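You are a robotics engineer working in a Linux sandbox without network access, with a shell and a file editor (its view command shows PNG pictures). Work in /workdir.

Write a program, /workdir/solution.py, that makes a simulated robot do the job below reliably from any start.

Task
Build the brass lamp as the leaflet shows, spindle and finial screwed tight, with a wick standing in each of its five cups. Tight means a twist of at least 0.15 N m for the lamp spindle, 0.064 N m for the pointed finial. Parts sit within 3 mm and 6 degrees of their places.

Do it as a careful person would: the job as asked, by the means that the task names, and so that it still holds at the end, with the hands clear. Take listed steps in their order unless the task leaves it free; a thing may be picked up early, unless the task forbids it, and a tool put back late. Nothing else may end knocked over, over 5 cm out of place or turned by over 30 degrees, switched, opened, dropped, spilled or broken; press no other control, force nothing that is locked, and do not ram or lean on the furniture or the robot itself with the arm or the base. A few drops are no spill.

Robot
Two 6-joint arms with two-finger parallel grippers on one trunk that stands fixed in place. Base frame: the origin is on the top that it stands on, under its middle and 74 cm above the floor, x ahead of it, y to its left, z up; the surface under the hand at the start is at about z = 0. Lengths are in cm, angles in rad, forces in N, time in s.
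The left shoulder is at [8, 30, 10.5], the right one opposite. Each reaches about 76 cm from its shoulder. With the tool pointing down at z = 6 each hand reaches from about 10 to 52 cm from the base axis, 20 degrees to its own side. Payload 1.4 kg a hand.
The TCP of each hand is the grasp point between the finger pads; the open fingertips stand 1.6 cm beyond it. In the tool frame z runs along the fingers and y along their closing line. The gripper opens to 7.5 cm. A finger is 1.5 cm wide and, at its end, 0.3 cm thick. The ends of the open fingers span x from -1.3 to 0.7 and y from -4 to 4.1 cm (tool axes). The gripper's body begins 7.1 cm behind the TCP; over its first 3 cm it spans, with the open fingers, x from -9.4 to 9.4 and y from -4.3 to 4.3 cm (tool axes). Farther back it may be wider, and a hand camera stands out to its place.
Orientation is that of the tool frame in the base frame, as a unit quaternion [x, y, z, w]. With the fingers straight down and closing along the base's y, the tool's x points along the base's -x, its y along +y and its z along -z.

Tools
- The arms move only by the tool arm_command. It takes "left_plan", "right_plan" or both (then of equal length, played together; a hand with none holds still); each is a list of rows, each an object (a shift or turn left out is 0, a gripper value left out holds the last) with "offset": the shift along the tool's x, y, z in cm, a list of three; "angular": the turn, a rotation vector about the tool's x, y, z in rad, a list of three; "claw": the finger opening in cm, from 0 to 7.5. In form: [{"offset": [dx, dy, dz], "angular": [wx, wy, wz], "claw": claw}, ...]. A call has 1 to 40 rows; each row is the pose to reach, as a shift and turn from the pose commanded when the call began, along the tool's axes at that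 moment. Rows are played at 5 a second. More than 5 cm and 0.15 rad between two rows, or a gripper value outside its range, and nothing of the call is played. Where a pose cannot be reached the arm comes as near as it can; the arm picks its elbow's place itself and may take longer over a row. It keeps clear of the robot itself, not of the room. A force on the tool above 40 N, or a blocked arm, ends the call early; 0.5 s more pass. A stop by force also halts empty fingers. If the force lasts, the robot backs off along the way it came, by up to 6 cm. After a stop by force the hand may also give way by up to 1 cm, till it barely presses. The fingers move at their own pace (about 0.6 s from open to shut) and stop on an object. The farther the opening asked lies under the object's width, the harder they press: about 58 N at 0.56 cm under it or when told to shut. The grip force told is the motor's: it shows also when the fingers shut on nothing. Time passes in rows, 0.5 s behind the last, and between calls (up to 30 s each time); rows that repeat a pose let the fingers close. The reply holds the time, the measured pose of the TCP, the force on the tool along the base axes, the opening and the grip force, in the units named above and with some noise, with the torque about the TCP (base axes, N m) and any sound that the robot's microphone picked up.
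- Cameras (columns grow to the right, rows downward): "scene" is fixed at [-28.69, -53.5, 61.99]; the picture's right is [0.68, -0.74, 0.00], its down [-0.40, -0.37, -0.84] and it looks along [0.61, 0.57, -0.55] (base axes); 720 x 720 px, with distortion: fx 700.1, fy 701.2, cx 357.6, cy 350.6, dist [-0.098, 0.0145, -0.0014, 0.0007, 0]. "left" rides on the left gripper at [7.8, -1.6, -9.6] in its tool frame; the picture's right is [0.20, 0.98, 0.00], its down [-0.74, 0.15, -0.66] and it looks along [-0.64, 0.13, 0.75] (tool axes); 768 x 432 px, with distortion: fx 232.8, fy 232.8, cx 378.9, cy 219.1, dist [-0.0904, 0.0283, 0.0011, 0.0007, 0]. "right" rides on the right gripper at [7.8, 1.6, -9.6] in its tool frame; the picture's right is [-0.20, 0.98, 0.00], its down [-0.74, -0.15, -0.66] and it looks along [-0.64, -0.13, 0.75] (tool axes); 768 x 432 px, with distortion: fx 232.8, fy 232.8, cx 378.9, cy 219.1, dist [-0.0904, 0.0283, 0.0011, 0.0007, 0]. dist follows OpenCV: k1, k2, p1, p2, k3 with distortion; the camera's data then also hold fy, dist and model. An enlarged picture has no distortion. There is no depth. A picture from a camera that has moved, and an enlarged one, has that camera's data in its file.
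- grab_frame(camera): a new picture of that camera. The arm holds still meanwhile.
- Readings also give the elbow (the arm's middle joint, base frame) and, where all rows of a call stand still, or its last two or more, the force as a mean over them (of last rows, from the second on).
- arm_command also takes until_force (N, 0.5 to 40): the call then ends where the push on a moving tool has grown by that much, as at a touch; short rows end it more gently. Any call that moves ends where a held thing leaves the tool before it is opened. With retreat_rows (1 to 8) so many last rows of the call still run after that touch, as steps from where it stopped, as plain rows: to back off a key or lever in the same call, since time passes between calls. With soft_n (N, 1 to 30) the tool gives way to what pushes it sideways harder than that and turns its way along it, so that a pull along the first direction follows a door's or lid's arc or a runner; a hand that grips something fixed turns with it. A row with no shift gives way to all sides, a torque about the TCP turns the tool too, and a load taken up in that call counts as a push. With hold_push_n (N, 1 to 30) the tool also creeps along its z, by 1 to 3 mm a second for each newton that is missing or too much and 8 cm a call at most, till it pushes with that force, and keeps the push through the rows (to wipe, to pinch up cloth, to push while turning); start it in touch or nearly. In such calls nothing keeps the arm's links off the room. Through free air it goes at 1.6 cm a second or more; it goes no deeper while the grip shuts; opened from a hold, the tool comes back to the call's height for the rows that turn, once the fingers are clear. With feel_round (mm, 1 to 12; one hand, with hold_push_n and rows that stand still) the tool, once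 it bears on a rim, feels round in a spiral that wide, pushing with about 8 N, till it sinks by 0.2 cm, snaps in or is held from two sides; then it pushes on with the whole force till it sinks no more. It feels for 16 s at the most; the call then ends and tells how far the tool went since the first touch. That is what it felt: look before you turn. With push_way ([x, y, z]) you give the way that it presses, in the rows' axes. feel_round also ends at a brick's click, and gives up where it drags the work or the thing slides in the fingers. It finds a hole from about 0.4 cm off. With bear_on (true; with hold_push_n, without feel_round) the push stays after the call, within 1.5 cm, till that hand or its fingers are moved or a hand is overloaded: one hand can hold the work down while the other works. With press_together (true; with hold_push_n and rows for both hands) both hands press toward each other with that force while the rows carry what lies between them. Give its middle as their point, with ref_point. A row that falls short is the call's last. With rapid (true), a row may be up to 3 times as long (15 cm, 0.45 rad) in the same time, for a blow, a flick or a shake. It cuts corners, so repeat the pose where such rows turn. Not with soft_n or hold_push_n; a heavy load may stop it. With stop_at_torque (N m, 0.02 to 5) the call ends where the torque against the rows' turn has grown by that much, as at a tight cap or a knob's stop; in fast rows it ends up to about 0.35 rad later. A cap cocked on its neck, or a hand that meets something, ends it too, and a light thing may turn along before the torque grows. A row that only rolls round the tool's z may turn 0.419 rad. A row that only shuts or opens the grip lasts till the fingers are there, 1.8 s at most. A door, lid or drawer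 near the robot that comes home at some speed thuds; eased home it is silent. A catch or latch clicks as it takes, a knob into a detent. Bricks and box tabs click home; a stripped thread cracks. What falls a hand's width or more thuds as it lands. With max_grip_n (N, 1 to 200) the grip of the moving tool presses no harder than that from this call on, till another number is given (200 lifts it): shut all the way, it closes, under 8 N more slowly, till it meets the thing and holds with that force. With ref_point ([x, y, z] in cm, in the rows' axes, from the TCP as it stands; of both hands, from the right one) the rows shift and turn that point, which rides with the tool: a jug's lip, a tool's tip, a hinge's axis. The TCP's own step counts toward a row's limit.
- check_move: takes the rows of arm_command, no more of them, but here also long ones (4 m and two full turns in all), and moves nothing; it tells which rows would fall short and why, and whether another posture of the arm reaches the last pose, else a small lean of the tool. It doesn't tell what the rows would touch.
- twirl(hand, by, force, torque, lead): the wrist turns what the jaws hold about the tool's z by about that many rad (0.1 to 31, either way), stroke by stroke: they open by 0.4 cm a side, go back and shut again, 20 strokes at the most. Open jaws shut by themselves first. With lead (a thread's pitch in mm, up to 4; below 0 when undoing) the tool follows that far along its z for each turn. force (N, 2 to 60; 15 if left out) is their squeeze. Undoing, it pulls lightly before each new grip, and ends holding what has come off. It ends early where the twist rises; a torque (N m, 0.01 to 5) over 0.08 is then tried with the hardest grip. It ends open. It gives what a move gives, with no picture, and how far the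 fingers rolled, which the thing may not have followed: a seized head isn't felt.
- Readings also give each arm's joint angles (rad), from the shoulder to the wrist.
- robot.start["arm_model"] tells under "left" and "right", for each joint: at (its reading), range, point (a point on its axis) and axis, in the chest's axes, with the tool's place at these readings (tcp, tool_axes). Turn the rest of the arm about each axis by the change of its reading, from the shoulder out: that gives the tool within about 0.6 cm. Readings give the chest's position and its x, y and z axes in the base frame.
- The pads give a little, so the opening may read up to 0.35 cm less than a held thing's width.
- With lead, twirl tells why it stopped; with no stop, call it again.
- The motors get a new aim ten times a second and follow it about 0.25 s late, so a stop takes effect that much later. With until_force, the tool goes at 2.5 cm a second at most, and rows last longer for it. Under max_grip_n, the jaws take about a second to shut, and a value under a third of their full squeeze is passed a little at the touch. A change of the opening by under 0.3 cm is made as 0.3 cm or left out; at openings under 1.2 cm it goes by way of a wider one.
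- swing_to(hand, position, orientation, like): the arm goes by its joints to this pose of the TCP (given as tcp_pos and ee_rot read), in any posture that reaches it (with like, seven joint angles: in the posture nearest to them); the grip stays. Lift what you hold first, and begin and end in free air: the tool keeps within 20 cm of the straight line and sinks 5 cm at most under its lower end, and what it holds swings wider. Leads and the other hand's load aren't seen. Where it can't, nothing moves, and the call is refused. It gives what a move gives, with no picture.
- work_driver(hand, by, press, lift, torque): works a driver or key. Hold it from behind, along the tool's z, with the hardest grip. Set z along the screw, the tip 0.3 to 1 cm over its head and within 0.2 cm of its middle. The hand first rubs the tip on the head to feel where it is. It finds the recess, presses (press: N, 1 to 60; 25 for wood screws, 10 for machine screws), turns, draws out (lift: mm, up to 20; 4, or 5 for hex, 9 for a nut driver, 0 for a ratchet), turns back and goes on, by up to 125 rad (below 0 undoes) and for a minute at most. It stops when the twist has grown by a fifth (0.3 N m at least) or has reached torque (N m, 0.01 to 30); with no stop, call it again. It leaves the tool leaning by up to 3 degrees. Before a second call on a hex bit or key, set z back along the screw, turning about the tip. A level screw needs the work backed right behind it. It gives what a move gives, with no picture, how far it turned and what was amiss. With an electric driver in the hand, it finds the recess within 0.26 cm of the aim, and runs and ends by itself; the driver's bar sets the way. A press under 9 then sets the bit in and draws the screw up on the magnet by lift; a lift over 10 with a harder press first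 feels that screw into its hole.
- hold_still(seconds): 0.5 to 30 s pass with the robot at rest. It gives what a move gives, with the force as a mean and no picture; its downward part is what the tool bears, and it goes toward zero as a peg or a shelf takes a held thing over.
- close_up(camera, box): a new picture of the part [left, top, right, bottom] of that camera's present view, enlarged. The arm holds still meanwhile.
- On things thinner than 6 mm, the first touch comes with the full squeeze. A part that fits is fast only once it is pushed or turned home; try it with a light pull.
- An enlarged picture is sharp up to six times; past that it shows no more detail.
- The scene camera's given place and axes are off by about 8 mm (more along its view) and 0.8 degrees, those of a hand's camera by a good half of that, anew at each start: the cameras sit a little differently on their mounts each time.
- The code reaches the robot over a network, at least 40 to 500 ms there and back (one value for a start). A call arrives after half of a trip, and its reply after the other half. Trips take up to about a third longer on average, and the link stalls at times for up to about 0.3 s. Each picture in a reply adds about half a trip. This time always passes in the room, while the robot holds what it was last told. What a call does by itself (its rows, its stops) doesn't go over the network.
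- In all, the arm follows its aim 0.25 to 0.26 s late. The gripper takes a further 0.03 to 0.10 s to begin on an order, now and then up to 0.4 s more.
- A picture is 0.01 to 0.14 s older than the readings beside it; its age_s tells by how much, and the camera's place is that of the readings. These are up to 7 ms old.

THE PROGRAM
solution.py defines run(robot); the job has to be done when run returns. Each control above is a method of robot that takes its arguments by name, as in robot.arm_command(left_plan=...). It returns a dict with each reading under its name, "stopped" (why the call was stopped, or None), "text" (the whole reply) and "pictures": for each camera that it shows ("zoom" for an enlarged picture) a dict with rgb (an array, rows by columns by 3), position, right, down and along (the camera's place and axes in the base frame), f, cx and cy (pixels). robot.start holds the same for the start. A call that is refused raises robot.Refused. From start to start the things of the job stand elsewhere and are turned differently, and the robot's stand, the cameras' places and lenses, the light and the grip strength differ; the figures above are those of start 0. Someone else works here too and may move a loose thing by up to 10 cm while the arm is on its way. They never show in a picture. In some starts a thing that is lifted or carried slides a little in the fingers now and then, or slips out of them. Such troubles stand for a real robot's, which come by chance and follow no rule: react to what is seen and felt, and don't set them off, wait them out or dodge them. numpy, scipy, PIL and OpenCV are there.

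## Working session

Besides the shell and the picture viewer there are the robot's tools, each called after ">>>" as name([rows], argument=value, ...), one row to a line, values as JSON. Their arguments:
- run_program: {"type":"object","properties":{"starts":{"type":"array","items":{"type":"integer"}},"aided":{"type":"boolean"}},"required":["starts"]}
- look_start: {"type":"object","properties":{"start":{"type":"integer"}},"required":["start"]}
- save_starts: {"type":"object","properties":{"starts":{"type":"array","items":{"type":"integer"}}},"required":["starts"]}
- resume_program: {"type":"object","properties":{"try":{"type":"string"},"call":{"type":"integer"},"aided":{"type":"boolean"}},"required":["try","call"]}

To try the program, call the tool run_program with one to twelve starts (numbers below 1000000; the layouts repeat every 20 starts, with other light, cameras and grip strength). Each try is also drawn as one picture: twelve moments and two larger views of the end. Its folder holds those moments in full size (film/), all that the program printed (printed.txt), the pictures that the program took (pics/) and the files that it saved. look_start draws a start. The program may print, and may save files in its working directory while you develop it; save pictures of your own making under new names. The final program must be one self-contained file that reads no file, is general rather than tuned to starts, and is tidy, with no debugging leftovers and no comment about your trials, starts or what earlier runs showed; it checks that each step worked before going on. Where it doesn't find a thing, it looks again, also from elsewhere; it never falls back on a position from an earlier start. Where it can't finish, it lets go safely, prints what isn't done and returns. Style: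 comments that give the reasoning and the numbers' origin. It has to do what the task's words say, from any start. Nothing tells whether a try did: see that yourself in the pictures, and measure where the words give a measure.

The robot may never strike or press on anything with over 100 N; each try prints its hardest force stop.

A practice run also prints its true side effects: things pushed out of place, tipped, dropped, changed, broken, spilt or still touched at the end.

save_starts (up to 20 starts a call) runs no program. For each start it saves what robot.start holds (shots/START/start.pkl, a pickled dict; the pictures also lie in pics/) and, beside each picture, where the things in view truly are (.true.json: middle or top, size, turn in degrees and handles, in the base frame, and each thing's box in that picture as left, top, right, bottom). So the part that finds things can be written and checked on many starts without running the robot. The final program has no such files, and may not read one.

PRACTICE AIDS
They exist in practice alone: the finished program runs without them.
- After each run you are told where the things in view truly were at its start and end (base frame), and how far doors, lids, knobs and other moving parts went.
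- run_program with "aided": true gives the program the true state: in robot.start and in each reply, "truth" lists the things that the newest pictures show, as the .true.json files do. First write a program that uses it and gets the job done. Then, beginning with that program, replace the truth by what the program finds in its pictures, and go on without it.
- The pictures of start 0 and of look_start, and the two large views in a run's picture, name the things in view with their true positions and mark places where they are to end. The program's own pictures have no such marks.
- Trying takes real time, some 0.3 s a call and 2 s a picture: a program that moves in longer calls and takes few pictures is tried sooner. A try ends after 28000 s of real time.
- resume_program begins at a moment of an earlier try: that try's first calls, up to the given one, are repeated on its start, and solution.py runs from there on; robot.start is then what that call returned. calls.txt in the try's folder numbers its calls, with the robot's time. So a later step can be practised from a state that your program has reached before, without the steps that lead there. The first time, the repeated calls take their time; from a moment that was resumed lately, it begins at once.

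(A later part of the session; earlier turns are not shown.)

```bash
cd /workdir; cat src/00_head.py src/10_vision.py
```

```text
import copy
import functools
import itertools

import cv2
import numpy as np
from scipy.optimize import linear_sum_assignment
from scipy.spatial import ConvexHull
from scipy.spatial.distance import cdist
from scipy.spatial.transform import Rotation

# --------------------------------------------------------------------------- small geometry
UP = np.array([0.0, 0.0, 1.0])


def rot(vector):
    return cv2.Rodrigues(np.asarray(vector, float))[0]


def rotvec(matrix):
    return Rotation.from_matrix(matrix).as_rotvec()


def norm(v):
    return float(np.linalg.norm(v))


def frame(p=(0, 0, 0), R=None):
    T = np.eye(4)
    T[:3, 3] = p
    if R is not None:
        T[:3, :3] = R
    return T


def inverse(T):
    return frame(-T[:3, :3].T @ T[:3, 3], T[:3, :3].T)


def apply(T, points):
    return np.asarray(points, float) @ T[:3, :3].T + T[:3, 3]


def nudge(x):
    """The frame of a small shift x[:3] and turn x[3:]."""
    return frame(x[:3], rot(x[3:6]))


def shifted(T, shift):
    return frame(T[:3, 3] + shift, T[:3, :3])


def turned(T, vector, about):
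    """T turned by a rotation vector of the base frame about a point."""
    R = rot(vector)
    return frame(about + R @ (T[:3, 3] - about), R @ T[:3, :3])


def lean(T):
    """Degrees between a frame's z and the vertical."""
    return float(np.degrees(np.arccos(np.clip(T[2, 2], -1, 1))))


# --------------------------------------------------------------------------- shapes and pictures
class Shape:
    """A union of convex solids, with the weights of log(R, G, B) that make it stand out from its
    surroundings (None for a mirror-like thing, whose edges may have either sign)."""

    def __init__(self, solids, tint):
        self.solids = [np.asarray(s, float) for s in solids]
        self.tint = None if tint is None else np.array(tint, np.float32)
        self.points = np.vstack(self.solids)
        self.radius = float(np.hypot(self.points[:, 0], self.points[:, 1]).max())
        self.height = float(self.points[:, 2].max())
        self.middle = (self.points.min(0) + self.points.max(0)) / 2
        self.bound = float(np.linalg.norm(self.points - self.middle, axis=1).max())
        self.faces = None

    def hides(self, eye, points, grow=0.07):
        """Which of the points (own frame) lie behind or in the shape, grown a little, as seen from eye."""
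        ways = points - eye
        nearest = np.clip(ways @ (self.middle - eye) / (ways ** 2).sum(1), 0, 1)
        near = np.linalg.norm(eye + nearest[:, None] * ways - self.middle, axis=1) < self.bound + grow
        hidden = np.zeros(len(points), bool)
        if near.any():
            if self.faces is None:
                self.faces = [np.unique(ConvexHull(s).equations.round(4), axis=0) for s in self.solids]
            for faces in self.faces:
                rate = ways[near] @ faces[:, :3].T + 1e-12
                crossing = (grow - faces[:, 3] - faces[:, :3] @ eye) / rate
                enters, leaves = np.where(rate < 0, crossing, 0).max(1), np.where(rate > 0, crossing, 1).min(1)
                hidden[near] |= np.maximum(enters, 0) < np.minimum(leaves, 1)
        return hidden


def lathe(profile, sides=48, at=(0.0, 0.0)):
    """The convex solids of a turned part from its (radius, height) profile, bottom to top."""
    a = np.arange(sides) * 2 * np.pi / sides
    rings = [np.c_[at[0] + r * np.cos(a), at[1] + r * np.sin(a), np.full(sides, z)] for r, z in profile]
    solids, first = [], 0
    for i in range(1, len(profile)):
        if i + 1 < len(profile):
            u, v = np.subtract(profile[i], profile[i - 1]), np.subtract(profile[i + 1], profile[i])
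            if u[0] * v[1] - u[1] * v[0] >= 0:  # still convex here
                continue
        if profile[i][1] > profile[first][1]:
            solids.append(np.vstack(rings[first:i + 1]))
        first = i
    return solids


class View:
    """A picture with its lens and the pose of its camera."""

    def __init__(self, picture, pose):
        self.rgb = np.ascontiguousarray(picture["rgb"][:, :, :3]).astype(np.float32)
        self.smooth = cv2.GaussianBlur(self.rgb, (0, 0), 0.7)
        self.size = np.array(self.rgb.shape[1::-1])
        self.f = np.array([picture["f"], picture.get("fy", picture["f"])], float)
        self.c = np.array([picture["cx"], picture["cy"]], float) - 0.5  # a pixel's middle lies at its index + 0.5
        self.dist = np.array(picture.get("dist", np.zeros(5)), float)
        self.pose = pose
        self.blinds = []  # (shape, its pose in the camera's frame) of what may hide other things
        self.plain = 0.0  # the weight of edges that lack a thing's tint

    def trusting(self):
        """The view for things whose places are known well enough to trust any edge there: at a grazing
        angle brass mirrors without any tint."""
        view = copy.copy(self)
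        view.plain = 0.3
        return view

    def contrast(self, drop, tint):
        """The strength of an edge across which log(R, G, B) drops by so much, from inside to outside."""
        size = np.linalg.norm(drop, axis=-1)
        return 0.7 * size if tint is None else np.maximum(drop @ tint, 0) + self.plain * size

    def pixels(self, xy):
        k1, k2, p1, p2, k3 = self.dist
        x, y = xy[..., 0], xy[..., 1]
        r2 = x * x + y * y
        k = 1 + r2 * (k1 + r2 * (k2 + r2 * k3))
        return np.stack([x * k + 2 * p1 * x * y + p2 * (r2 + 2 * x * x),
                         y * k + p1 * (r2 + 2 * y * y) + 2 * p2 * x * y], -1) * self.f + self.c

    def rays(self, uv):
        K = np.array([[self.f[0], 0, self.c[0]], [0, self.f[1], self.c[1]], [0, 0, 1]])
        xy = cv2.undistortPointsIter(np.asarray(uv, float).reshape(-1, 1, 2), K, self.dist, None, None, (3, 30, 1e-9))
        return np.c_[xy[:, 0], np.ones(len(xy))] @ self.pose[:3, :3].T

    def project(self, points):
        return self.pixels(flatten(apply(inverse(self.pose), points)))

    def holds(self, uv, margin=2):
        return ((uv > margin) & (uv < self.size - 1 - margin)).all(-1)

    def shows(self, seen, blinds, grow=0.07):
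        """Which points, given in the camera's frame, are in the picture and not hidden."""
        xy = flatten(seen)
        keep = (seen[:, 2] > 1) & (np.abs(xy) < 2.2).all(1) & self.holds(self.pixels(xy), 3)
        for blind, pose in blinds:
            if keep.any():
                back = inverse(pose)
                keep[keep] = ~blind.hides(back[:3, 3], apply(back, seen[keep]), grow)
        return keep


def flatten(points):
    return points[..., :2] / np.maximum(points[..., 2:], 0.5)


def hull(xy):
    """Indices of a convex hull's corners, and its sides' outward normals and offsets."""
    index = cv2.convexHull((xy * 1000).astype(np.float32), returnPoints=False)[:, 0]
    side = np.roll(xy[index], -1, 0) - xy[index]
    normal = np.c_[side[:, 1], -side[:, 0]] / np.maximum(np.linalg.norm(side, axis=1), 1e-12)[:, None]
    return index, normal, (normal * xy[index]).sum(1)


def outline(shape, in_camera, view, count=160, blinds=()):
    """Evenly spread points of a shape's outline (its own frame) that the view shows, with their
    outward normals in the picture."""
    flats = [flatten(apply(in_camera, s)) for s in shape.solids]
    hulls = [hull(xy) for xy in flats]
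    whole = np.vstack(flats)
    step = max(np.ptp(np.clip(whole, -2, 2), axis=0).sum() * 2 / count, 1.5 / view.f[0])
    points, normals = [], []
    for i, (index, normal, _) in enumerate(hulls):
        ends = shape.solids[i][np.r_[index, index[0]]]
        depth = np.maximum(apply(in_camera, ends)[:, 2], 0.5)
        run = np.r_[0, np.cumsum(np.linalg.norm(np.diff(flats[i][np.r_[index, index[0]]], axis=0), axis=1))]
        s = np.arange(step / 2, run[-1], step)
        k = np.searchsorted(run, s) - 1
        w = (s - run[k]) / (run[k + 1] - run[k])
        w = w * depth[k] / (w * depth[k] + (1 - w) * depth[k + 1])
        p, n = ends[k] + w[:, None] * (ends[k + 1] - ends[k]), normal[k]
        outside = flatten(apply(in_camera, p)) + n * 1.5 / view.f[0]
        keep = np.ones(len(p), bool)
        for j, (_, a, b) in enumerate(hulls):
            if j != i:
                keep &= (outside @ a.T - b).max(1) > 0
        points.append(p[keep])
        normals.append(n[keep])
    points, normals = np.vstack(points), np.vstack(normals)
    others = [(blind, pose) for blind, pose in view.blinds + list(blinds)
              if blind is not shape or norm(pose[:3, 3] - in_camera[:3, 3]) > 2.5]
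    # No edge is to be found before a thing of the same colour either, so those rays are drawn out.
    alike = [(blind, pose) for blind, pose in others if shape.tint is not None and np.array_equal(blind.tint, shape.tint)]
    seen = apply(in_camera, points)
    keep = view.shows(seen, [pair for pair in others if not any(pair is same for same in alike)])
    keep[keep] = view.shows(3 * seen[keep], alike)
    return points[keep], normals[keep]


def edge_strength(view, tint, xy, normals, reach):
    """Across each outline point, one pixel apart out to reach: colours and strength of edge."""
    steps = np.arange(-reach - 3, reach + 4) / view.f[0]
    along = np.c_[-normals[:, 1], normals[:, 0]] / view.f[0]
    colours = 0
    for side in (-1, 0, 1):
        uv = view.pixels((xy + side * along)[:, None] + normals[:, None] * steps[:, None]).astype(np.float32)
        colours = colours + cv2.remap(view.smooth, uv[..., 0], uv[..., 1], cv2.INTER_LINEAR, borderMode=cv2.BORDER_REPLICATE) / 3
    logs = np.log(colours + 12)  # the 12 keeps the grain of dark places down
    drop = (logs[:, 1:-5] + logs[:, 2:-4] - logs[:, 4:-2] - logs[:, 5:-1]) / 2
    return colours, view.contrast(drop, tint)


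def find_edges(view, tint, xy, normals, reach):
    """How far out along each normal (pixels) the edge lies, and how clear it is (0 to 1)."""
    colours, strength = edge_strength(view, tint, xy, normals, reach)
    offsets = np.arange(-reach, reach + 1)
    rows = np.arange(len(xy))[:, None]
    peak = np.argmax(np.sqrt(strength) * (1 - 0.5 * (offsets / reach) ** 2), 1)
    # The edge lies where the colour is half way from inside to outside; logs would bias it.
    near = colours[rows, peak[:, None] + np.arange(7)]
    change = near[:, 6] - near[:, 0]
    rise = np.maximum((np.diff(near, axis=1) * change[:, None]).sum(2), 0) ** 2 + 1e-9
    offset = offsets[peak] + (rise * (np.arange(6) - 2.5)).sum(1) / rise.sum(1)
    return offset, np.clip((strength[rows[:, 0], peak] - 0.04) / 0.12, 0, 1)


def best_shift(view, shape, in_camera, reach, blinds=()):
    """The turn of the line of sight, up to reach (rad), that lays the outline best on the
    picture's edges. Gives the moved pose and the mean strength of those edges."""
    points, normals = outline(shape, in_camera, view, 120, blinds)
    if len(points) < 8:
        return in_camera, 0.0
    xy = flatten(apply(in_camera, points))
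    step = max(reach / 16, 1 / view.f[0])
    grid = np.arange(-reach, reach + step / 2, step)
    shifts = np.stack(np.meshgrid(grid, grid), -1).reshape(-1, 2)
    logs = np.log(cv2.GaussianBlur(view.rgb, (0, 0), 0.6 * step * view.f[0]) + 12)
    moved = xy + shifts[:, None]
    inner, outer = (view.pixels(moved + side * step * normals).astype(np.float32) for side in (-1, 1))
    drop = (cv2.remap(logs, inner[..., 0], inner[..., 1], cv2.INTER_LINEAR, borderMode=cv2.BORDER_REPLICATE)
            - cv2.remap(logs, outer[..., 0], outer[..., 1], cv2.INTER_LINEAR, borderMode=cv2.BORDER_REPLICATE))
    score = np.tanh(view.contrast(drop, shape.tint) / 0.25).mean(1)
    best = int(np.argmax(score - 0.05 * (shifts ** 2).sum(1) / reach ** 2))
    middle = apply(in_camera, points).mean(0)
    return shifted(in_camera, np.r_[shifts[best], 0] * middle[2]), float(score[best])


class Fit:
    """Moves parameters x until the outlines of shapes lie on the edges in pictures.

    sights: (view, shape) pairs; poses(x): each shape's pose in its camera's frame; spread: how far
    each parameter is expected to lie from prior; reaches: the search width of each round, in pixels.
    Afterwards support tells for each sight which share of its outline has a clear edge close by."""

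    def __init__(self, sights, poses, prior, spread, reaches=(12, 8, 5, 3, 3), x=None, blinds=None, count=160):
        prior, spread = np.array(prior, float), np.array(spread, float)
        x = prior.copy() if x is None else np.array(x, float)
        for reach in reaches:
            now = np.array(poses(x))
            moved = np.array([poses(x + step) for step in np.eye(len(x)) * 1e-5])
            rates = (moved - now)[:, :, :3] / 1e-5
            rows, misses, weights, owners = [], [], [], []
            for k, (view, shape) in enumerate(sights):
                points, normals = outline(shape, now[k], view, count, blinds(x, k) if blinds else ())
                if not len(points):
                    continue
                seen = apply(now[k], points)
                xy = flatten(seen)
                miss, weight = find_edges(view, shape.tint, xy, normals, reach)
                slope = np.c_[normals, -(normals * xy).sum(1)] * view.f[0] / seen[:, 2:]
                rows.append(np.einsum("ni,pij,nj->np", slope, rates[:, k], np.c_[points, np.ones(len(points))], optimize=True))
                misses.append(miss)
                weights.append(weight)
                owners.append(np.full(len(miss), k))
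            if not rows:
                rows, misses, weights, owners = [np.zeros((0, len(x)))], [np.zeros(0)], [np.zeros(0)], [np.zeros(0, int)]
            J, miss, weight, owner = np.vstack(rows), np.hstack(misses), np.hstack(weights), np.hstack(owners)
            step = np.zeros(len(x))
            for width in (1.0, 0.6, 0.4, 0.3):
                scale = max(width * reach, 1.0)
                # Neighbouring points err together, so each counts as if it were good to 2 pixels only.
                w = weight / (1 + ((miss - J @ step) / scale) ** 2) ** 2 / max(2.0, scale) ** 2
                H = (J.T * w) @ J + np.diag(spread ** -2.0)
                step = np.linalg.solve(H, (J.T * w) @ miss + (prior - x) / spread ** 2)
            x = x + step
        left = miss - J @ step
        good = weight * (np.abs(left) < 2.0)
        self.x = x
        self.points = np.bincount(owner, minlength=len(sights))
        self.support = np.bincount(owner, good, len(sights)) / np.maximum(self.points, 1)
        self.share = float(good.sum() / max(len(good), 40))  # of all outlines; a few points prove nothing


def best_fit(fits, enough=0.85):
    """The best supported of several fits. A later one has to be clearly better than an earlier one."""
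    best = None
    for fit in fits:
        if best is None or fit.share > best.share + 0.03:
            best = fit
        if best.share > enough:
            break
    return best


# In an enlarged picture a millimetre is about 10 pixels. The narrow search is the safer where
# things are as expected, the wide one finds them from 4 mm off.
NARROW, WIDE = (20, 14, 10, 7, 5, 4), (40, 28, 18, 12, 8, 5, 4)
```

```bash
cd /workdir; cat src/15_parts.py src/20_arm.py src/25_room.py
```

```text
# --------------------------------------------------------------------------- the parts
# Profiles are (radius, height) in cm, measured from enlarged pictures of the parts.
BRASS = (0, 1, -1)  # brass takes the blue out of whatever it mirrors, even of the red tray
COTTON = (-0.7, 0.3, 0.7)  # less red than tray, wood or brass, even in the hand's shadow
RED = (0.6, -1.2, 0.6)
DARK = (-0.5, -0.5, -0.5)


class Kind(Shape):
    """A part of the lamp. It is gripped where it is width across, with the fingertips tip over its
    underside and squeeze N; the next part comes to rest rise over its underside."""

    def __init__(self, name, solids, width, tip, rise=None, squeeze=50.0, tint=BRASS):
        super().__init__(solids, tint)
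        self.name, self.width, self.tip, self.squeeze = name, width, tip, squeeze
        self.rise = self.height if rise is None else rise
        radii, z = np.hypot(self.points[:, 0], self.points[:, 1]), self.points[:, 2]
        widest = z[radii > self.radius - 0.07]
        self.waist = float(np.clip(0.25 * widest.min() + 0.75 * widest.max(), 0.4, self.height - 0.4))  # gripped when fallen over
        self.centre = UP * np.average(z, weights=radii ** 1.5)  # of mass, roughly
        self.same_both_ways = np.allclose(np.sort(z), np.sort(self.height - z))

    def resting(self, place, axes):
        """The pose, turned by axes, with its centre over a place and its lowest point at that height."""
        return frame(np.r_[(place - axes @ self.centre)[:2], place[2] - (self.points @ axes[2]).min()], axes)

    def leans(self):
        """The angles from upright at which it can lie still: its centre is lower there than within 9 degrees."""
        angles = np.radians(np.arange(-9, 190, 3))
        heights = [apply(self.resting(np.zeros(3), rot([0, a, 0])), self.centre)[2] for a in angles]
        return [angles[k] for k in range(3, len(angles) - 3) if heights[k] == min(heights[k - 3:k + 4])
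                and (angles[k] < 1.6 or not self.same_both_ways)]


CUPS = 5.24 * np.c_[np.cos(np.arange(5) * 0.4 * np.pi), np.sin(np.arange(5) * 0.4 * np.pi)]
CUP_FLOOR, CUP_RIM = 0.65, 1.4
DRIP_DISH = Kind("drip dish", lathe([(1.05, 0), (3.5, 0.3), (4.97, 0.6), (4.98, 0.85)]) + lathe([(1.05, 0), (1.05, 1.6)]), 2.1, 0.7)
BELL = Kind("bell piece", lathe([(2.2, 0), (2.2, 0.4), (1.81, 1.26), (1.05, 1.87), (1.1, 1.87), (1.1, 2.2)]), 2.2, 1.68)
VASE = Kind("vase piece", lathe([(1.05, 0), (1.6, 0.62), (1.63, 1.36), (0.72, 2.71), (1.09, 2.88), (1.09, 3.2)]), 3.25, 0.45)
BALL = Kind("fluted ball", lathe([(0.9, 0), (1.42, 0.4), (1.57, 0.8), (1.57, 1.2), (1.42, 1.6), (0.9, 2.0)]), 3.15, 0.35)
RING = Kind("wide ring", lathe([(1.0, 0), (2.49, 0.23), (2.49, 0.97), (1.0, 1.2)]), 5.0, 0.25)
LOTUS = Kind("lotus piece", lathe([(1.2, 0), (1.2, 0.3), (0.9, 0.58), (1.9, 1.48), (2.05, 2.2)]), 4.1, 1.25)
OIL_DISH = Kind("five-cup oil dish", lathe([(2.3, 0), (4.22, 0.79), (4.23, 1.0)]) + lathe([(1.05, 0), (1.05, 1.4)])
                + [s for cup in CUPS for s in lathe([(0.9, 0.4), (1.2, 0.82), (1.31, CUP_RIM)], 24, cup)], 2.1, 0.62)
SPINDLE = Kind("lamp spindle", lathe([(1.09, 0), (1.24, 0.29), (1.24, 1.74), (0.89, 3.4)]) + lathe([(0.27, 3.0), (0.27, 4.2), (0.2, 4.3)]), 2.5, 0.35, 3.4)
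FINIAL = Kind("pointed finial", lathe([(0.9, 0), (1.24, 0.6), (1.24, 1.6), (0.1, 4.0)]), 2.5, 0.4)
# A wick is soft, and soft things dent from 7 N on.
WICK = Kind("ghee wick", lathe([(0.8, 0), (0.8, 1.15), (0.73, 1.3), (0.26, 1.76), (0.11, 3.0)], 24), 1.6, 0.6, squeeze=4.0, tint=COTTON)
STACK = [DRIP_DISH, BELL, VASE, BALL, RING, LOTUS, OIL_DISH]  # the leaflet's steps 2 to 8
ALL_PARTS = STACK + [SPINDLE, FINIAL] + [WICK] * 5

FOOT = Shape(lathe([(5.6, 0), (5.6, 0.42), (5.1, 0.55), (5.0, 0.93), (3.86, 1.9), (1.9, 2.75), (1.1, 3.2)]), BRASS)
ROD_TOP = 18.4


@functools.cache
def rod(low):
    """The part of the rod that is bare. It mirrors the room, so it has no colour of its own."""
    return Shape(lathe([(0.4, min(low, ROD_TOP - 0.2)), (0.4, ROD_TOP - 0.1), (0.3, ROD_TOP)], 24), None)


TRAY_HALF, TRAY_FLOOR, TRAY_RIM = np.array([11.0, 13.5]), 0.4, 1.2


def tray_shape(corner=1.6):
    a = (np.arange(4)[:, None] + np.linspace(0, 1, 7)).ravel() * np.pi / 2
    middles = np.repeat([(1, 1), (-1, 1), (-1, -1), (1, -1)], 7, 0) * (TRAY_HALF - corner)
    return Shape([np.vstack([np.c_[middles + (corner - inset) * np.c_[np.cos(a), np.sin(a)], np.full(len(a), z)]
                             for inset, z in ((0.35, 0), (0, 0.9), (0.08, 1.1), (0.25, TRAY_RIM))])], RED)


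TRAY = tray_shape()

# A finger's sections in tool axes: z, x of its two edges, y of its two faces beyond half the opening.
FINGER = np.array([(1.6, -0.35, 0.2, 0.03, 0.19), (1.49, -0.41, 0.7, 0.0, 0.28), (-1.18, -2.85, 0.7, 0.07, 0.77),
                   (-3.0, -4.6, 0.7, 0.21, 1.52), (-5.0, -7.65, 0.7, 0.29, 2.38), (-7.1, -9.4, 0.7, 0.3, 3.4)])
FINGERTIP = np.array([(0.7, 0.0, 1.5), (0.2, 0.0, 1.6), (-0.4, 0.0, 1.55)])  # its corners
PAD = np.array([0.05, 0.0, 0.95])  # the point that is laid on a part's axis


def fingers(gap, grow=0.0):
    """The convex solids of both fingers."""
    sections = [np.array([[x0, inner, z], [x1, inner, z], [x1, outer, z], [x0, min(outer, inner + 0.5), z]])
                for z, x0, x1, inner, outer in FINGER]
    solids = [np.vstack(pair) + [0, gap / 2, 0] for pair in zip(sections, sections[1:])]
    solids = [s + grow * np.sign(s - s.mean(0)) for s in solids]
    return solids + [s * [1, -1, 1] for s in solids]


def gripper(gap, grow=0.0):
    """The fingers, and a box round the body behind them."""
    body = [[x, y, z] for x in (-9.4, 0.7) for y in (-gap / 2 - 3.6, gap / 2 + 3.6) for z in (-6.4, -10.0)]
    return Shape(fingers(gap, grow) + [body], DARK)


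class Thing:
    """Something in the room; pose is that of the middle of its underside."""

    def __init__(self, shape, pose):
        self.shape, self.pose = shape, pose

    @property
    def place(self):
        return self.pose[:3, 3]

    @property
    def points(self):
        return apply(self.pose, self.shape.points)

    @property
    def middle(self):
        return apply(self.pose, self.shape.middle)

    @property
    def upright(self):
        return lean(self.pose) < 12
# --------------------------------------------------------------------------- the arms
JOINTS = [0, 1, 3, 4, 5, 6]  # the third of the seven listed joints has no range
DOWN = np.diag([-1.0, 1.0, -1.0])  # the tool pointing down, fingers closing along the base's y


def tool_axes(heading, tilt):
    """The tool leaning out of the vertical by tilt toward heading, its closing line level."""
    return rot([0, 0, heading]) @ rot([0, -tilt, 0]) @ DOWN


def heading_of(T):
    return float(np.arctan2(-T[0, 1], T[1, 1]))


def tilt_of(T):
    return float(np.arctan2(-T[2, 0], -T[2, 2]))


def wrap(angle):
    return (angle + np.pi) % (2 * np.pi) - np.pi


def nearest_rotation(matrix):
    u, _, vt = np.linalg.svd(np.asarray(matrix, float))
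    return u @ vt


def camera_frame(picture):
    return frame(picture["position"], nearest_rotation(np.c_[picture["right"], picture["down"], picture["along"]]))


class Arm:
    """One arm's kinematics. 'Told' poses are those of the readings and commands. The true pose
    differs by fixed errors of the joints, of the base and of the camera's mount (self.errors, found
    from pictures at the start), and by a little sag of each joint under the arm's weight."""

    # Expected size of the errors: joint offsets (the waist's is part of the base's), the camera's
    # shift and turn on its mount, the base's shift and turn, and the share by which the sag differs.
    SPREAD = np.r_[1e-4, [0.04] * 5, [0.35] * 3, [0.007] * 3, [1.0] * 3, [0.02] * 3, 0.5]
    WEIGHTS = np.array([1.4, 1.0, 0.45, 0.4, 0.6]) * 0.098  # links, in N m per cm of lever
    SAG = np.radians([0.0, 0.045, 0.1, 0.3, 1.2, 0.3])  # per N m; fitted to camera poses

    def __init__(self, side, start):
        model = start["arm_model"][side]
        chest = np.array(start["chest position"], float)
        self.side = side
        self.sign = 1.0 if side == "left" else -1.0
        self.at = np.array(model["at"])[JOINTS]
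        self.range = np.array(model["range"])[JOINTS]
        self.range[4] += (0.15, -0.15)  # at the ends of this joint's range the wrist is singular
        self.range[2, 1] = 2.68  # with the elbow folded farther the wrist can meet the shoulder
        self.points = np.array(model["point"])[JOINTS] + chest
        axes = np.array(model["axis"])[JOINTS]
        self.axes = axes / np.linalg.norm(axes, axis=1)[:, None]
        self.home = frame(np.array(model["tcp"]) + chest, nearest_rotation(np.array(model["tool_axes"]).T))
        self.told_mount = inverse(self.home) @ camera_frame(start["pictures"][side])
        self.errors = np.zeros(len(self.SPREAD))
        self.base = np.r_[self.points[0, :2], 0.0]
        self.take(start)
        self.aim = self.home.copy()  # the told pose last commanded
        self.meant = self.at.copy()  # the joint angles that this command was to give
        self.bias = np.zeros(6)  # how far commands lead the joints, to make up for a load

    def take(self, reply):
        side = self.side
        self.told = frame(reply[side + "_tcp_pos"], Rotation.from_quat(reply[side + "_ee_rot"]).as_matrix())
        coarse = np.array(reply[side + "_joint angles"])[JOINTS]  # the pose is told more finely than these
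        fine = self.solve(self.told, coarse)
        self.q = coarse if fine is None else fine
        self.gap = reply[side + "_finger_gap"]
        self.force = np.array(reply.get(side + "_mean force", reply[side + "_force"]))
        self.torque = np.array(reply[side + "_wrist_torque"])

    def chain(self, q):
        """The tool's pose, and each joint's axis and a point on it."""
        R, t, axes, points = np.eye(3), np.zeros(3), [], []
        for axis, point, angle in zip(self.axes, self.points, q - self.at):
            axes.append(R @ axis)
            points.append(R @ point + t)
            step = rot(axis * angle)
            t, R = t + R @ (point - step @ point), R @ step
        return frame(t, R) @ self.home, np.array(axes), np.array(points)

    def solve(self, T, q=None):
        """Joint angles of a told pose, with no regard to their ranges; None if out of reach."""
        if q is None:
            out = T[:3, 3] - 15 * T[:3, 2] - self.base
            q = np.array([np.arctan2(out[1], max(out[0], 3.0)) * self.axes[0, 2], 0.0, 1.7, 0.9, np.pi / 2, 0.0])
        for _ in range(40):
            now, axes, points = self.chain(q)
            error = np.r_[T[:3, 3] - now[:3, 3], 20 * cv2.Rodrigues(T[:3, :3] @ now[:3, :3].T)[0].ravel()]
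            if norm(error) < 2e-3:
                return q
            J = np.c_[np.cross(axes, now[:3, 3] - points), 20 * axes].T
            step = np.linalg.solve(J.T @ J + 0.05 * np.eye(6), J.T @ error)
            q = q + step * min(1.0, 0.5 / np.abs(step).max())
        return None

    def sag(self, q):
        T, axes, p = self.chain(q)
        middles = np.array([(p[1] + p[2]) / 2, (p[2] + p[3]) / 2, p[4], p[5], apply(T, [-4, 0, -10])])
        moments = [self.WEIGHTS[j - 1:] @ (middles[j - 1:] - p[j]) for j in range(1, 6)]
        return self.SAG * np.r_[0, np.sum(axes[1:] * np.cross(moments, -UP), 1)]

    def footing(self, errors):
        return shifted(turned(np.eye(4), errors[15:18], self.base), errors[12:15])

    def true_pose(self, q, errors=None, sag=None):
        errors = self.errors if errors is None else errors
        sag = self.sag(q) if sag is None else sag
        return self.footing(errors) @ self.chain(q + errors[:6] + sag * (1 + errors[18]))[0]

    def joints_for(self, T, near=None):
        """The told joint angles that put the tool truly at T; None if out of reach."""
        q = self.solve(inverse(self.footing(self.errors)) @ T, near)
        return None if q is None else q - self.errors[:6] - self.sag(q) * (1 + self.errors[18])

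    def spare(self, q):
        """The least distance of joint angles to the ends of their ranges. The elbow is straight at 0.3,
        and near there its turning hardly moves the hand, so that distance counts for little."""
        return -1.0 if q is None else min((q - self.range[:, 0]).min(), (self.range[:, 1] - q).min(), (q[2] - 0.3) / 8)

    def mount(self, errors=None):
        return self.told_mount @ nudge((self.errors if errors is None else errors)[6:12])

    @property
    def pose(self):
        return self.true_pose(self.q)

    @property
    def goal(self):
        return self.true_pose(self.meant)

    def bearing(self, point):
        return float(np.arctan2(point[1] - self.base[1], point[0] - self.base[0]))
# --------------------------------------------------------------------------- keeping clear
SPARE = 0.05  # rad that a joint keeps from its end, so that corrections have room
LEVERS = np.array([45.0, 45.0, 40.0, 28.0, 20.0, 12.0])  # cm that the hand moves for a rad of each joint


def hand_balls(arm, gap):
    """Balls (x, y, z, radius) in tool axes that cover the fingers, the body and the camera."""
    balls = []
    for z in (1.55, 0.9, 0.2, -0.5, -1.2, -2.0, -3.0, -4.0, -5.0, -6.0, -7.0):
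        x0, x1, inner, outer = (np.interp(-z, -FINGER[:, 0], FINGER[:, k]) for k in range(1, 5))
        for w in np.linspace(0, 1, int((x1 - x0) / 1.1) + 2):
            for y in (inner, outer * w + min(outer, inner + 0.8) * (1 - w)):
                balls += [(x0 + w * (x1 - x0), side * (gap / 2 + y), z, 0.0) for side in (-1, 1)]
    half = max(4.3, gap / 2 + 3.5)
    balls += [(x, y, -7.4, 1.0) for x in np.linspace(-8.4, -0.3, 8) for y in np.linspace(1 - half, half - 1, 9)]
    balls += [(-4.4, 0, -11.5, 4.2), (-4.4, 0, -15.0, 3.6)]
    lens = arm.told_mount[:3, 3] - 1.2 * arm.told_mount[:3, 2]
    balls += [(*lens, 2.1), (9.0, lens[1], -7.5, 0.5)] + [(x, lens[1], -11.0, 1.2) for x in (1.0, 3.0, 5.0)]
    return np.array(balls)


def link_balls(arm, q):
    """Balls along the upper arm (the first five, from the shoulder on), the forearm and the wrist."""
    p = arm.chain(q + arm.errors[:6])[2] + arm.errors[12:15]
    w = np.linspace(0, 1, 5)[:, None]
    return np.c_[np.vstack([p[1] + w * (p[2] - p[1]), p[2] + w * (p[3] - p[2]), p[4]]), [5.2] + [4.0] * 10]


def arm_solids(arm):
    """Rough solids round an arm's base, upper arm and forearm."""
    p, cube = link_balls(arm, arm.q)[[0, 4, 9], :3], 3.0 * np.array(list(itertools.product((-1, 1), repeat=3)))
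    return lathe([(4.5, 0), (4.5, 13)], 12, arm.base) + [np.vstack([a + cube, b + cube]) for a, b in zip(p, p[1:])]


def moved_balls(T, balls):
    return np.c_[apply(T, balls[:, :3]), balls[:, 3]]


def ball_gap(a, b):
    return float((cdist(a[:, :3], b[:, :3]) - a[:, 3:] - b[:, 3]).min())


class Space:
    """The room as one arm has to reckon with it: upright cylinders round the solids of things, the
    trays, the table, the leaflet (posed at the middle of its lower edge, 42 cm wide and leaning back
    by 20 degrees) and the other arm."""

    def __init__(self, arm, other, things, trays, leaflet, gap, load=None):
        self.arm, self.trays, self.leaflet = arm, trays, leaflet
        self.hand = hand_balls(arm, gap)
        if load is not None:
            self.hand = np.vstack([self.hand, np.c_[load[::3], np.zeros(len(load[::3]))]])
        self.other = np.vstack([link_balls(other, other.q), moved_balls(other.pose, hand_balls(other, other.gap)[::2])])
        # The arms' bases, and the trunk's post between them.
        columns = [(*a.base[:2], 4.5, 0.0, 13.0) for a in (arm, other)] + [(0.0, 0.0, 7.0, 0.0, 20.0)]
        for thing in things:
            for solid in thing.shape.solids:
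                p = apply(thing.pose, solid)
                middle = (p.min(0) + p.max(0))[:2] / 2
                columns.append((*middle, np.linalg.norm(p[:, :2] - middle, axis=1).max(), p[:, 2].min(), p[:, 2].max()))
        self.columns = np.array(columns)

    def clearance(self, T, q):
        """The least distance from the arm, with its tool at T, to anything."""
        hand, links = moved_balls(T, self.hand), link_balls(self.arm, q)
        balls = np.vstack([hand, links[5:]])
        z, c = balls[:, 2], self.columns
        beside = cdist(balls[:, :2], c[:, :2]) - c[:, 2]
        over = np.maximum(c[:, 3] - z[:, None], z[:, None] - c[:, 4])
        away = np.where((beside > 0) & (over > 0), np.hypot(beside, over), np.maximum(beside, over)).min(1)
        local = apply(inverse(self.leaflet), balls[:, :3])
        away = np.minimum(np.minimum(away, z), np.maximum(0.34 * z - 0.94 * local[:, 0], np.abs(local[:, 1]) - 21.0) - 0.5)
        for tray in self.trays:
            local = apply(inverse(tray.pose), balls[:, :3])
            outside = (np.abs(local[:, :2]) - TRAY_HALF).max(1)
            away = np.minimum(away, np.hypot(np.maximum(outside, 0), z - TRAY_FLOOR))
            away = np.minimum(away, np.hypot(np.maximum(np.abs(outside + 0.4) - 0.4, 0), np.maximum(z - TRAY_RIM, 0)))
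        return min(float((away - balls[:, 3]).min()), ball_gap(balls, self.other) - 2.0, ball_gap(hand, links[:5]))

    def least(self, poses):
        """The least clearance over tool poses; -1 if the arm cannot take one of them."""
        least, near = np.inf, None
        for T in poses:
            near = self.arm.joints_for(T, near)
            if self.arm.spare(near) < SPARE:
                return -1.0
            least = min(least, self.clearance(T, near))
        return least

    def routes(self, start, goal, chance, margin=2.0):
        """Free ways between two sets of joint angles, the plainest first. Going by the joints keeps
        them within their ranges, which a straight line of the tool does not."""
        arm = self.arm
        ends = [arm.true_pose(q) for q in (start, goal)]
        tight = [min(0.8 * self.clearance(T, q), self.clearance(T, q) - 0.1) for T, q in zip(ends, (start, goal))]

        def length(*way):
            return np.linalg.norm(np.diff(way, axis=0) * LEVERS, axis=1).sum()

        def clear(q):
            """Near an end that is itself close to something, less than the margin has to do."""
            T = arm.true_pose(q, sag=0.0)
            return self.clearance(T, q) >= min([margin] + [t + 0.2 * norm(T[:3, 3] - E[:3, 3]) - 0.3 for t, E in zip(tight, ends)])

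        def steps(a, b):
            return list(np.linspace(a, b, int(np.abs((b - a) * LEVERS).sum() / 1.5) + 3)[1:])

        def free(a, b):
            along = steps(a, b)
            return all(clear(q) for first in range(7) for q in along[first::7])

        def over(E, spread):
            """A posture somewhere above a pose, turned toward the arm's own direction."""
            p = E[:3, 3] + spread * np.r_[chance.normal(0, 5, 2), chance.uniform(2, 22)]
            heading = heading_of(E) + chance.uniform(0, 1) * min(spread, 1) * wrap(arm.bearing(p) - heading_of(E))
            q = arm.joints_for(frame(np.minimum(p, [99, 99, 34]), tool_axes(heading, tilt_of(E) + chance.normal(0, 0.15 * spread))))
            return None if q is None else np.clip(q, arm.range[:, 0] + 2 * SPARE, arm.range[:, 1] - 2 * SPARE)

        def shortened(way):
            if len(way) < 3:
                return way
            return way[:1] + shortened(way[next((k for k in range(len(way) - 1, 1, -1) if free(way[0], way[k])), 1):])

        if free(start, goal):
            yield [start, goal]
        firsts, lasts = ([q for q in (over(E, chance.uniform(0.3, 1)) for _ in range(16)) if q is not None] for E in ends)
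        firsts, lasts = [q for q in firsts if free(start, q)], [q for q in lasts if free(q, goal)]
        ways = [([start, a, goal], (a, goal)) for a in firsts] + [([start, b, goal], (start, b)) for b in lasts]
        ways += [([start, a, b, goal], (a, b)) for a in firsts for b in lasts]
        for way, untested in sorted(ways, key=lambda way: length(*way[0]))[:60]:
            if free(*untested):
                yield way
        # Last, two trees of free ways grow from the ends toward random postures till they meet.
        trees = [[start]] + [[start, a] for a in firsts], [[goal]] + [[goal, b] for b in lasts]
        for turn in range(300):
            aim, tips = over(ends[turn % 2], chance.uniform(0.2, 2.5)), []
            for tree in () if aim is None else trees[::1 if turn % 4 < 2 else -1]:
                way = min(tree, key=lambda way: length(way[-1], aim))
                reached = list(itertools.takewhile(clear, steps(way[-1], aim)))
                if len(reached) < 3:
                    break
                met, aim = norm(reached[-1] - aim) < 1e-9, reached[-1]
                tree.append(way + [aim])
                tips.append(tree[-1])
                if met and len(tips) == 2:
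                    out, back = tips if tips[0][0] is start else tips[::-1]
                    yield shortened(out + back[-2::-1])
```

```bash
cd /workdir; cat src/30_motion.py src/40_bench.py
```

```text
# --------------------------------------------------------------------------- moving and looking
TURN_SPEED = 0.55  # rad/s; a row may turn by 0.15 rad, and STICK takes up the rest
STICK = np.array([1.0, 1.5, 1.5, 7.5, 8.5, 10.0]) / 1000  # rad by which friction keeps each joint behind its command


class Trouble(Exception):
    """A step did not work."""


class Stopped(Trouble):
    """A move ended before its goal."""


def between(A, B, w):
    """The pose a share w of the way from A to B: a straight line, turning evenly about the vertical."""
    turn = wrap(heading_of(B) - heading_of(A))
    rest = rotvec(rot([0, 0, -turn]) @ B[:3, :3] @ A[:3, :3].T)
    return frame(A[:3, 3] + w * (B[:3, 3] - A[:3, 3]), rot([0, 0, w * turn]) @ rot(w * rest) @ A[:3, :3])


def paced(poses, speed):
    """For each row (5 a second) along the given poses, easing in and out: its leg and its share of that."""
    legs = [max(norm(B[:3, 3] - A[:3, 3]) / speed, norm(rotvec(B[:3, :3] @ A[:3, :3].T)) / TURN_SPEED, 1e-6)
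            for A, B in zip(poses, poses[1:])]
    ends = np.r_[0, np.cumsum(legs)]
    count = int(np.ceil(ends[-1] * 5)) + (2 if ends[-1] > 0.4 else 0)
    pace = np.minimum(np.minimum(np.arange(1, count + 1), np.arange(count, 0, -1)) / 3, 1)
    for t in np.cumsum(pace) / pace.sum() * ends[-1]:
        k = min(np.searchsorted(ends, t) - 1, len(legs) - 1)
        yield k, (t - ends[k]) / legs[k]


def spaced(poses, speed):
    return [between(poses[k], poses[k + 1], w) for k, w in paced(poses, speed)]


def line(a, b):
    """Points from a to b, 3 mm apart at most."""
    return list(np.linspace(a, b, int(norm(b - a) / 0.3) + 2)[1:])


class Body:
    """The robot's calls, in true poses."""

    def __init__(self, robot):
        self.robot = robot
        self.left, self.right = Arm("left", robot.start), Arm("right", robot.start)

    def call(self, name, **arguments):
        try:
            reply = getattr(self.robot, name)(**arguments)
        except self.robot.Refused as refusal:
            raise Trouble("the robot refuses %s: %s" % (name, refusal)) from refusal
        if "left_tcp_pos" in reply:
            self.left.take(reply)
            self.right.take(reply)
        return reply

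    @staticmethod
    def attempt(step, *arguments):
        """Does a step that the job can go on without. Tells whether it worked."""
        try:
            step(*arguments)
        except Trouble:
            return False
        return True

    def other(self, arm):
        return self.right if arm is self.left else self.left

    @staticmethod
    def rows(start, told):
        rows, last = [], np.zeros(3)
        for T in told:
            step = inverse(start) @ T
            turn = rotvec(step[:3, :3])
            if norm(turn - last) > 4.0:  # past half a turn the vector has jumped to the other way round
                turn *= 1 - 2 * np.pi / max(norm(turn), 1e-9)
            rows.append({"offset": step[:3, 3].tolist(), "angular": turn.tolist()})
            last = turn
        return rows

    def in_reach(self, arm, postures):
        """Asks the robot whether it can go through these joint angles; it knows its own bulk best."""
        picks = np.unique(np.linspace(0, len(postures) - 1, 40).round().astype(int))
        rows = self.rows(arm.aim, [arm.chain(postures[k])[0] for k in picks])
        return "fall short" not in self.call("check_move", **{arm.side + "_plan": rows})["text"]

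    def postures(self, arm, poses, q=None):
        found, q = [], arm.q if q is None else q
        for T in poses:
            q = arm.joints_for(T, q)
            if arm.spare(q) < 0:
                raise Trouble("the %s arm cannot reach %s" % (arm.side, T[:3, 3].round(1)))
            found.append(q)
        return found

    def play(self, arm, postures, **options):
        """Runs through joint angles, a row each. Each joint's command leads it by what friction takes.
        Once the joints are there that lead is dropped, so that they have no cause to creep on."""
        way, last, commands = np.zeros(6), arm.meant, []
        for q in postures:
            way, last = np.clip(way + (q - last) / 0.002, -1, 1), q
            commands.append(q + arm.bias + way * STICK)
        commands = np.clip(commands + commands[-1:] * 2 + [last + arm.bias], arm.range[:, 0] + 0.01, arm.range[:, 1] - 0.01)
        told = [arm.chain(q)[0] for q in commands]
        while told:
            rows = list(itertools.takewhile(lambda row: norm(row["angular"]) < 2.8, self.rows(arm.aim, told[:40])))
            reply = self.call("arm_command", **{arm.side + "_plan": rows}, **options)
            short = "out of reach" in reply["text"] and norm(arm.told[:3, 3] - told[len(rows) - 1][:3, 3]) > 2.0
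            if reply["stopped"] or short:
                arm.aim, arm.meant, arm.bias = arm.told.copy(), arm.q, np.zeros(6)
                raise Stopped(reply["stopped"] or "the %s arm fell short" % arm.side)
            arm.aim, told = told[len(rows) - 1], told[len(rows):]
        arm.meant = last

    def move(self, arm, *poses, speed=10.0, **options):
        """Straight lines of the tool."""
        self.play(arm, self.postures(arm, spaced([arm.goal] + list(poses), speed)), **options)

    def withdraw(self, arm, *shifts):
        """Shifts the hand along a line of points, as far as its joints go."""
        postures, q = [], arm.q
        for T in spaced([arm.goal] + [shifted(arm.goal, shift) for shift in shifts], 5.0):
            q = arm.joints_for(T, q)
            if arm.spare(q) < 0.01:
                break
            postures.append(q)
        if postures:
            self.play(arm, postures)

    def follow(self, arm, way):
        """Straight lines of the joints. False, with nothing moved, if the robot is in its own way."""
        fine = np.vstack([np.linspace(a, b, 12, endpoint=False) for a, b in zip(way, way[1:])] + [way[-1]])
        postures = [fine[k] + w * (fine[k + 1] - fine[k]) for k, w in paced([arm.chain(q)[0] for q in fine], 20.0)]
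        if not self.in_reach(arm, postures):
            return False
        self.play(arm, postures)
        return True

    def correct(self, arm, target):
        """Goes to a pose, making up for what the joints have fallen short so far. For free air only."""
        arm.bias, arm.meant = np.clip(arm.bias + arm.meant - arm.q, -0.08, 0.08), arm.q
        self.move(arm, target, speed=4.0)

    def steer(self, arm, point, places, make_up=0.0):
        """Takes a point that rides with the tool through places nearby, a row each, by the three big joints
        alone: they repeat to half a millimetre, whereas the wrist's friction is worth two or three.
        make_up: the share of the present miss that is taken to last, and is added to the commands."""
        T, axes, pivots = arm.chain(arm.meant)
        rates, now = np.cross(axes[:3], apply(T, point) - pivots[:3]).T, apply(arm.goal, point)

        def turns(shift):
            return np.r_[np.linalg.solve(rates, shift), 0, 0, 0]
        arm.bias = arm.bias + make_up * turns(now - apply(arm.pose, point))
        self.play(arm, [arm.meant + turns(place - now) for place in places])

    def trim(self, arm, point, place, within=0.08):
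        """Steers a point to a place through free air. Each move lands half a millimetre off by chance,
        so the second miss is trusted less than the first."""
        for make_up in (0.8, 0.5):
            if norm(apply(arm.pose, point) - place) > within:
                self.steer(arm, point, line(apply(arm.goal, point), place), make_up)

    def jaws(self, arm, opening, force=None):
        options = {} if force is None else {"max_grip_n": force}
        return self.call("arm_command", **{arm.side + "_plan": [{"claw": float(opening)}] * 2}, **options)

    def look(self, arm, points=None, margin=0.5):
        """A picture of a hand's camera: the whole, or enlarged round points with a margin in cm."""
        if points is None:
            picture = self.call("grab_frame", camera=arm.side)["pictures"][arm.side]
        else:
            wide = View(self.robot.start["pictures"][arm.side], arm.pose @ arm.mount())
            uv = np.clip(wide.project(points), 0, wide.size)
            pad = margin * wide.f[0] / norm(np.mean(points, 0) - wide.pose[:3, 3])
            # A sixth of the picture is the smallest box that still gains detail.
            half = wide.size / 2 * np.clip(((np.ptp(uv, axis=0) + 2 * pad) / wide.size).max(), 1 / 6, 0.95)
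            middle = np.clip((uv.min(0) + uv.max(0)) / 2, half, wide.size - half)
            box = [int(v) for v in np.r_[middle - half, middle + half]]
            picture = self.call("close_up", camera=arm.side, box=box)["pictures"]["zoom"]
        return self.view(arm, picture)

    def view(self, arm, picture):
        view, other = View(picture, arm.pose @ arm.mount()), self.other(arm)
        view.arm, view.q, view.gap, view.tool = arm, arm.q, arm.gap, arm.pose
        rest = Shape([apply(other.pose, s) for s in gripper(other.gap, 0.12).solids] + arm_solids(arm) + arm_solids(other), DARK)
        view.blinds = [(gripper(arm.gap), inverse(arm.mount())), (rest, inverse(view.pose))]
        return view
# --------------------------------------------------------------------------- what stands where, and ways round it
def box_points(place, radius, low, high):
    return np.array([[x, y, z] for x in (-radius, radius) for y in (-radius, radius) for z in (low, high)]) + place


def flat(heading):
    return np.array([np.cos(heading), np.sin(heading), 0.0])


class Bench(Body):
    """Keeps what is known of the room, and takes the arms through it."""

    def __init__(self, robot):
        super().__init__(robot)
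        self.trays, self.loose, self.built = [], [], []  # built: what is on the lamp, posed in the foot's frame
        self.foot, self.leaflet, self.worker = None, None, None
        self.chance = np.random.default_rng(0)
        self.whim = 0.0  # rad by which the favoured heading is changed, so that a second go differs from the first
        for arm in (self.left, self.right):
            arm.held = None  # a Thing posed in the tool's frame
            arm.watching = False
            arm.rest = frame(arm.base + 19 * flat(0.5 * arm.sign) + 21 * UP, tool_axes(0.4 * arm.sign, 0.55))

    def lamp(self):
        return [Thing(FOOT, self.foot), Thing(rod(self.seat()), self.foot)] + [Thing(t.shape, self.foot @ t.pose) for t in self.built]

    def seat(self):
        """The height at which the next part comes to rest on the lamp."""
        return FOOT.height + sum(t.shape.rise for t in self.built if t.shape is not WICK)

    def space(self, arm, gap=None, without=None, loaded=True):
        things = [t for t in self.loose + self.lamp() if t is not without]
        load = arm.held.points if loaded and arm.held else None
        return Space(arm, self.other(arm), things, self.trays, self.leaflet, arm.gap if gap is None else gap, load)

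    def travel(self, arm, goal, first_call=True):
        """Takes a hand to a pose by a free way. If there is none, an idle other arm makes room."""
        end, other = self.postures(arm, [goal], arm.joints_for(goal))[0], self.other(arm)
        arm.watching = False
        for way in itertools.islice(self.space(arm).routes(arm.meant, end, self.chance), 10):
            if self.follow(arm, way):
                return
        if first_call and not other.held and norm(other.goal[:3, 3] - other.rest[:3, 3]) > 0.5:
            self.travel(other, other.rest, False)
            return self.travel(arm, goal, False)
        raise Trouble("the %s arm finds no way to %s" % (arm.side, goal[:3, 3].round(1)))

    def park(self, arm):
        if norm(arm.goal[:3, 3] - arm.rest[:3, 3]) > 0.5:
            self.travel(arm, arm.rest)

    def viewpoints(self, arm, points, distances, heights, wish, keep_from=None, tilts=(0.35, 1.2)):
        """Free poses, best first by wish(pose), from which the camera sees the points past
        its own fingers. keep_from: balls that the arm is to leave room for."""
        chance, middle, mount, space = self.chance, points.mean(0), arm.mount(), self.space(arm)
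        lens = View(self.robot.start["pictures"][arm.side], None)
        blinds = [hull(flatten(apply(inverse(mount), solid)))[1:] for solid in gripper(arm.gap, 0.3).solids]
        found = []
        for _ in range(1500):
            way = arm.bearing(middle) + chance.uniform(-1.4, 1.4)
            eye = middle * [1, 1, 0] - chance.uniform(*distances) * flat(way) + chance.uniform(*heights) * UP
            axes = tool_axes(way + chance.uniform(-0.9, 0.9), chance.uniform(*tilts))
            T = frame(eye - axes @ mount[:3, 3], axes)
            seen = apply(inverse(T @ mount), points)
            xy = flatten(seen)
            if seen[:, 2].min() > 5 and np.abs(xy).max() < 1.4 and lens.holds(lens.pixels(xy), 12).all() \
                    and all((xy @ a.T - b).max(1).min() > 0 for a, b in blinds):
                found.append((wish(T), T))
        for _, T in sorted(found, key=lambda pair: -pair[0]):
            q = arm.joints_for(T)
            # Nothing is known of the table far out to the arm's side, and the other side is the other arm's.
            if arm.spare(q) < 2 * SPARE or space.clearance(T, q) < 2.5 or arm.sign * arm.bearing(T[:3, 3]) > 1.1 or arm.sign * T[1, 3] < -8:
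                continue
            if keep_from is None or ball_gap(np.vstack([moved_balls(T, space.hand), link_balls(arm, q)]), keep_from) > 5.0:
                yield T

    def go_to_first(self, arm, poses):
        for T, _ in zip(poses, range(8)):
            try:
                return self.travel(arm, T)
            except Stopped:
                raise
            except Trouble:
                continue
        raise Trouble("the %s arm finds no place to look from" % arm.side)
```

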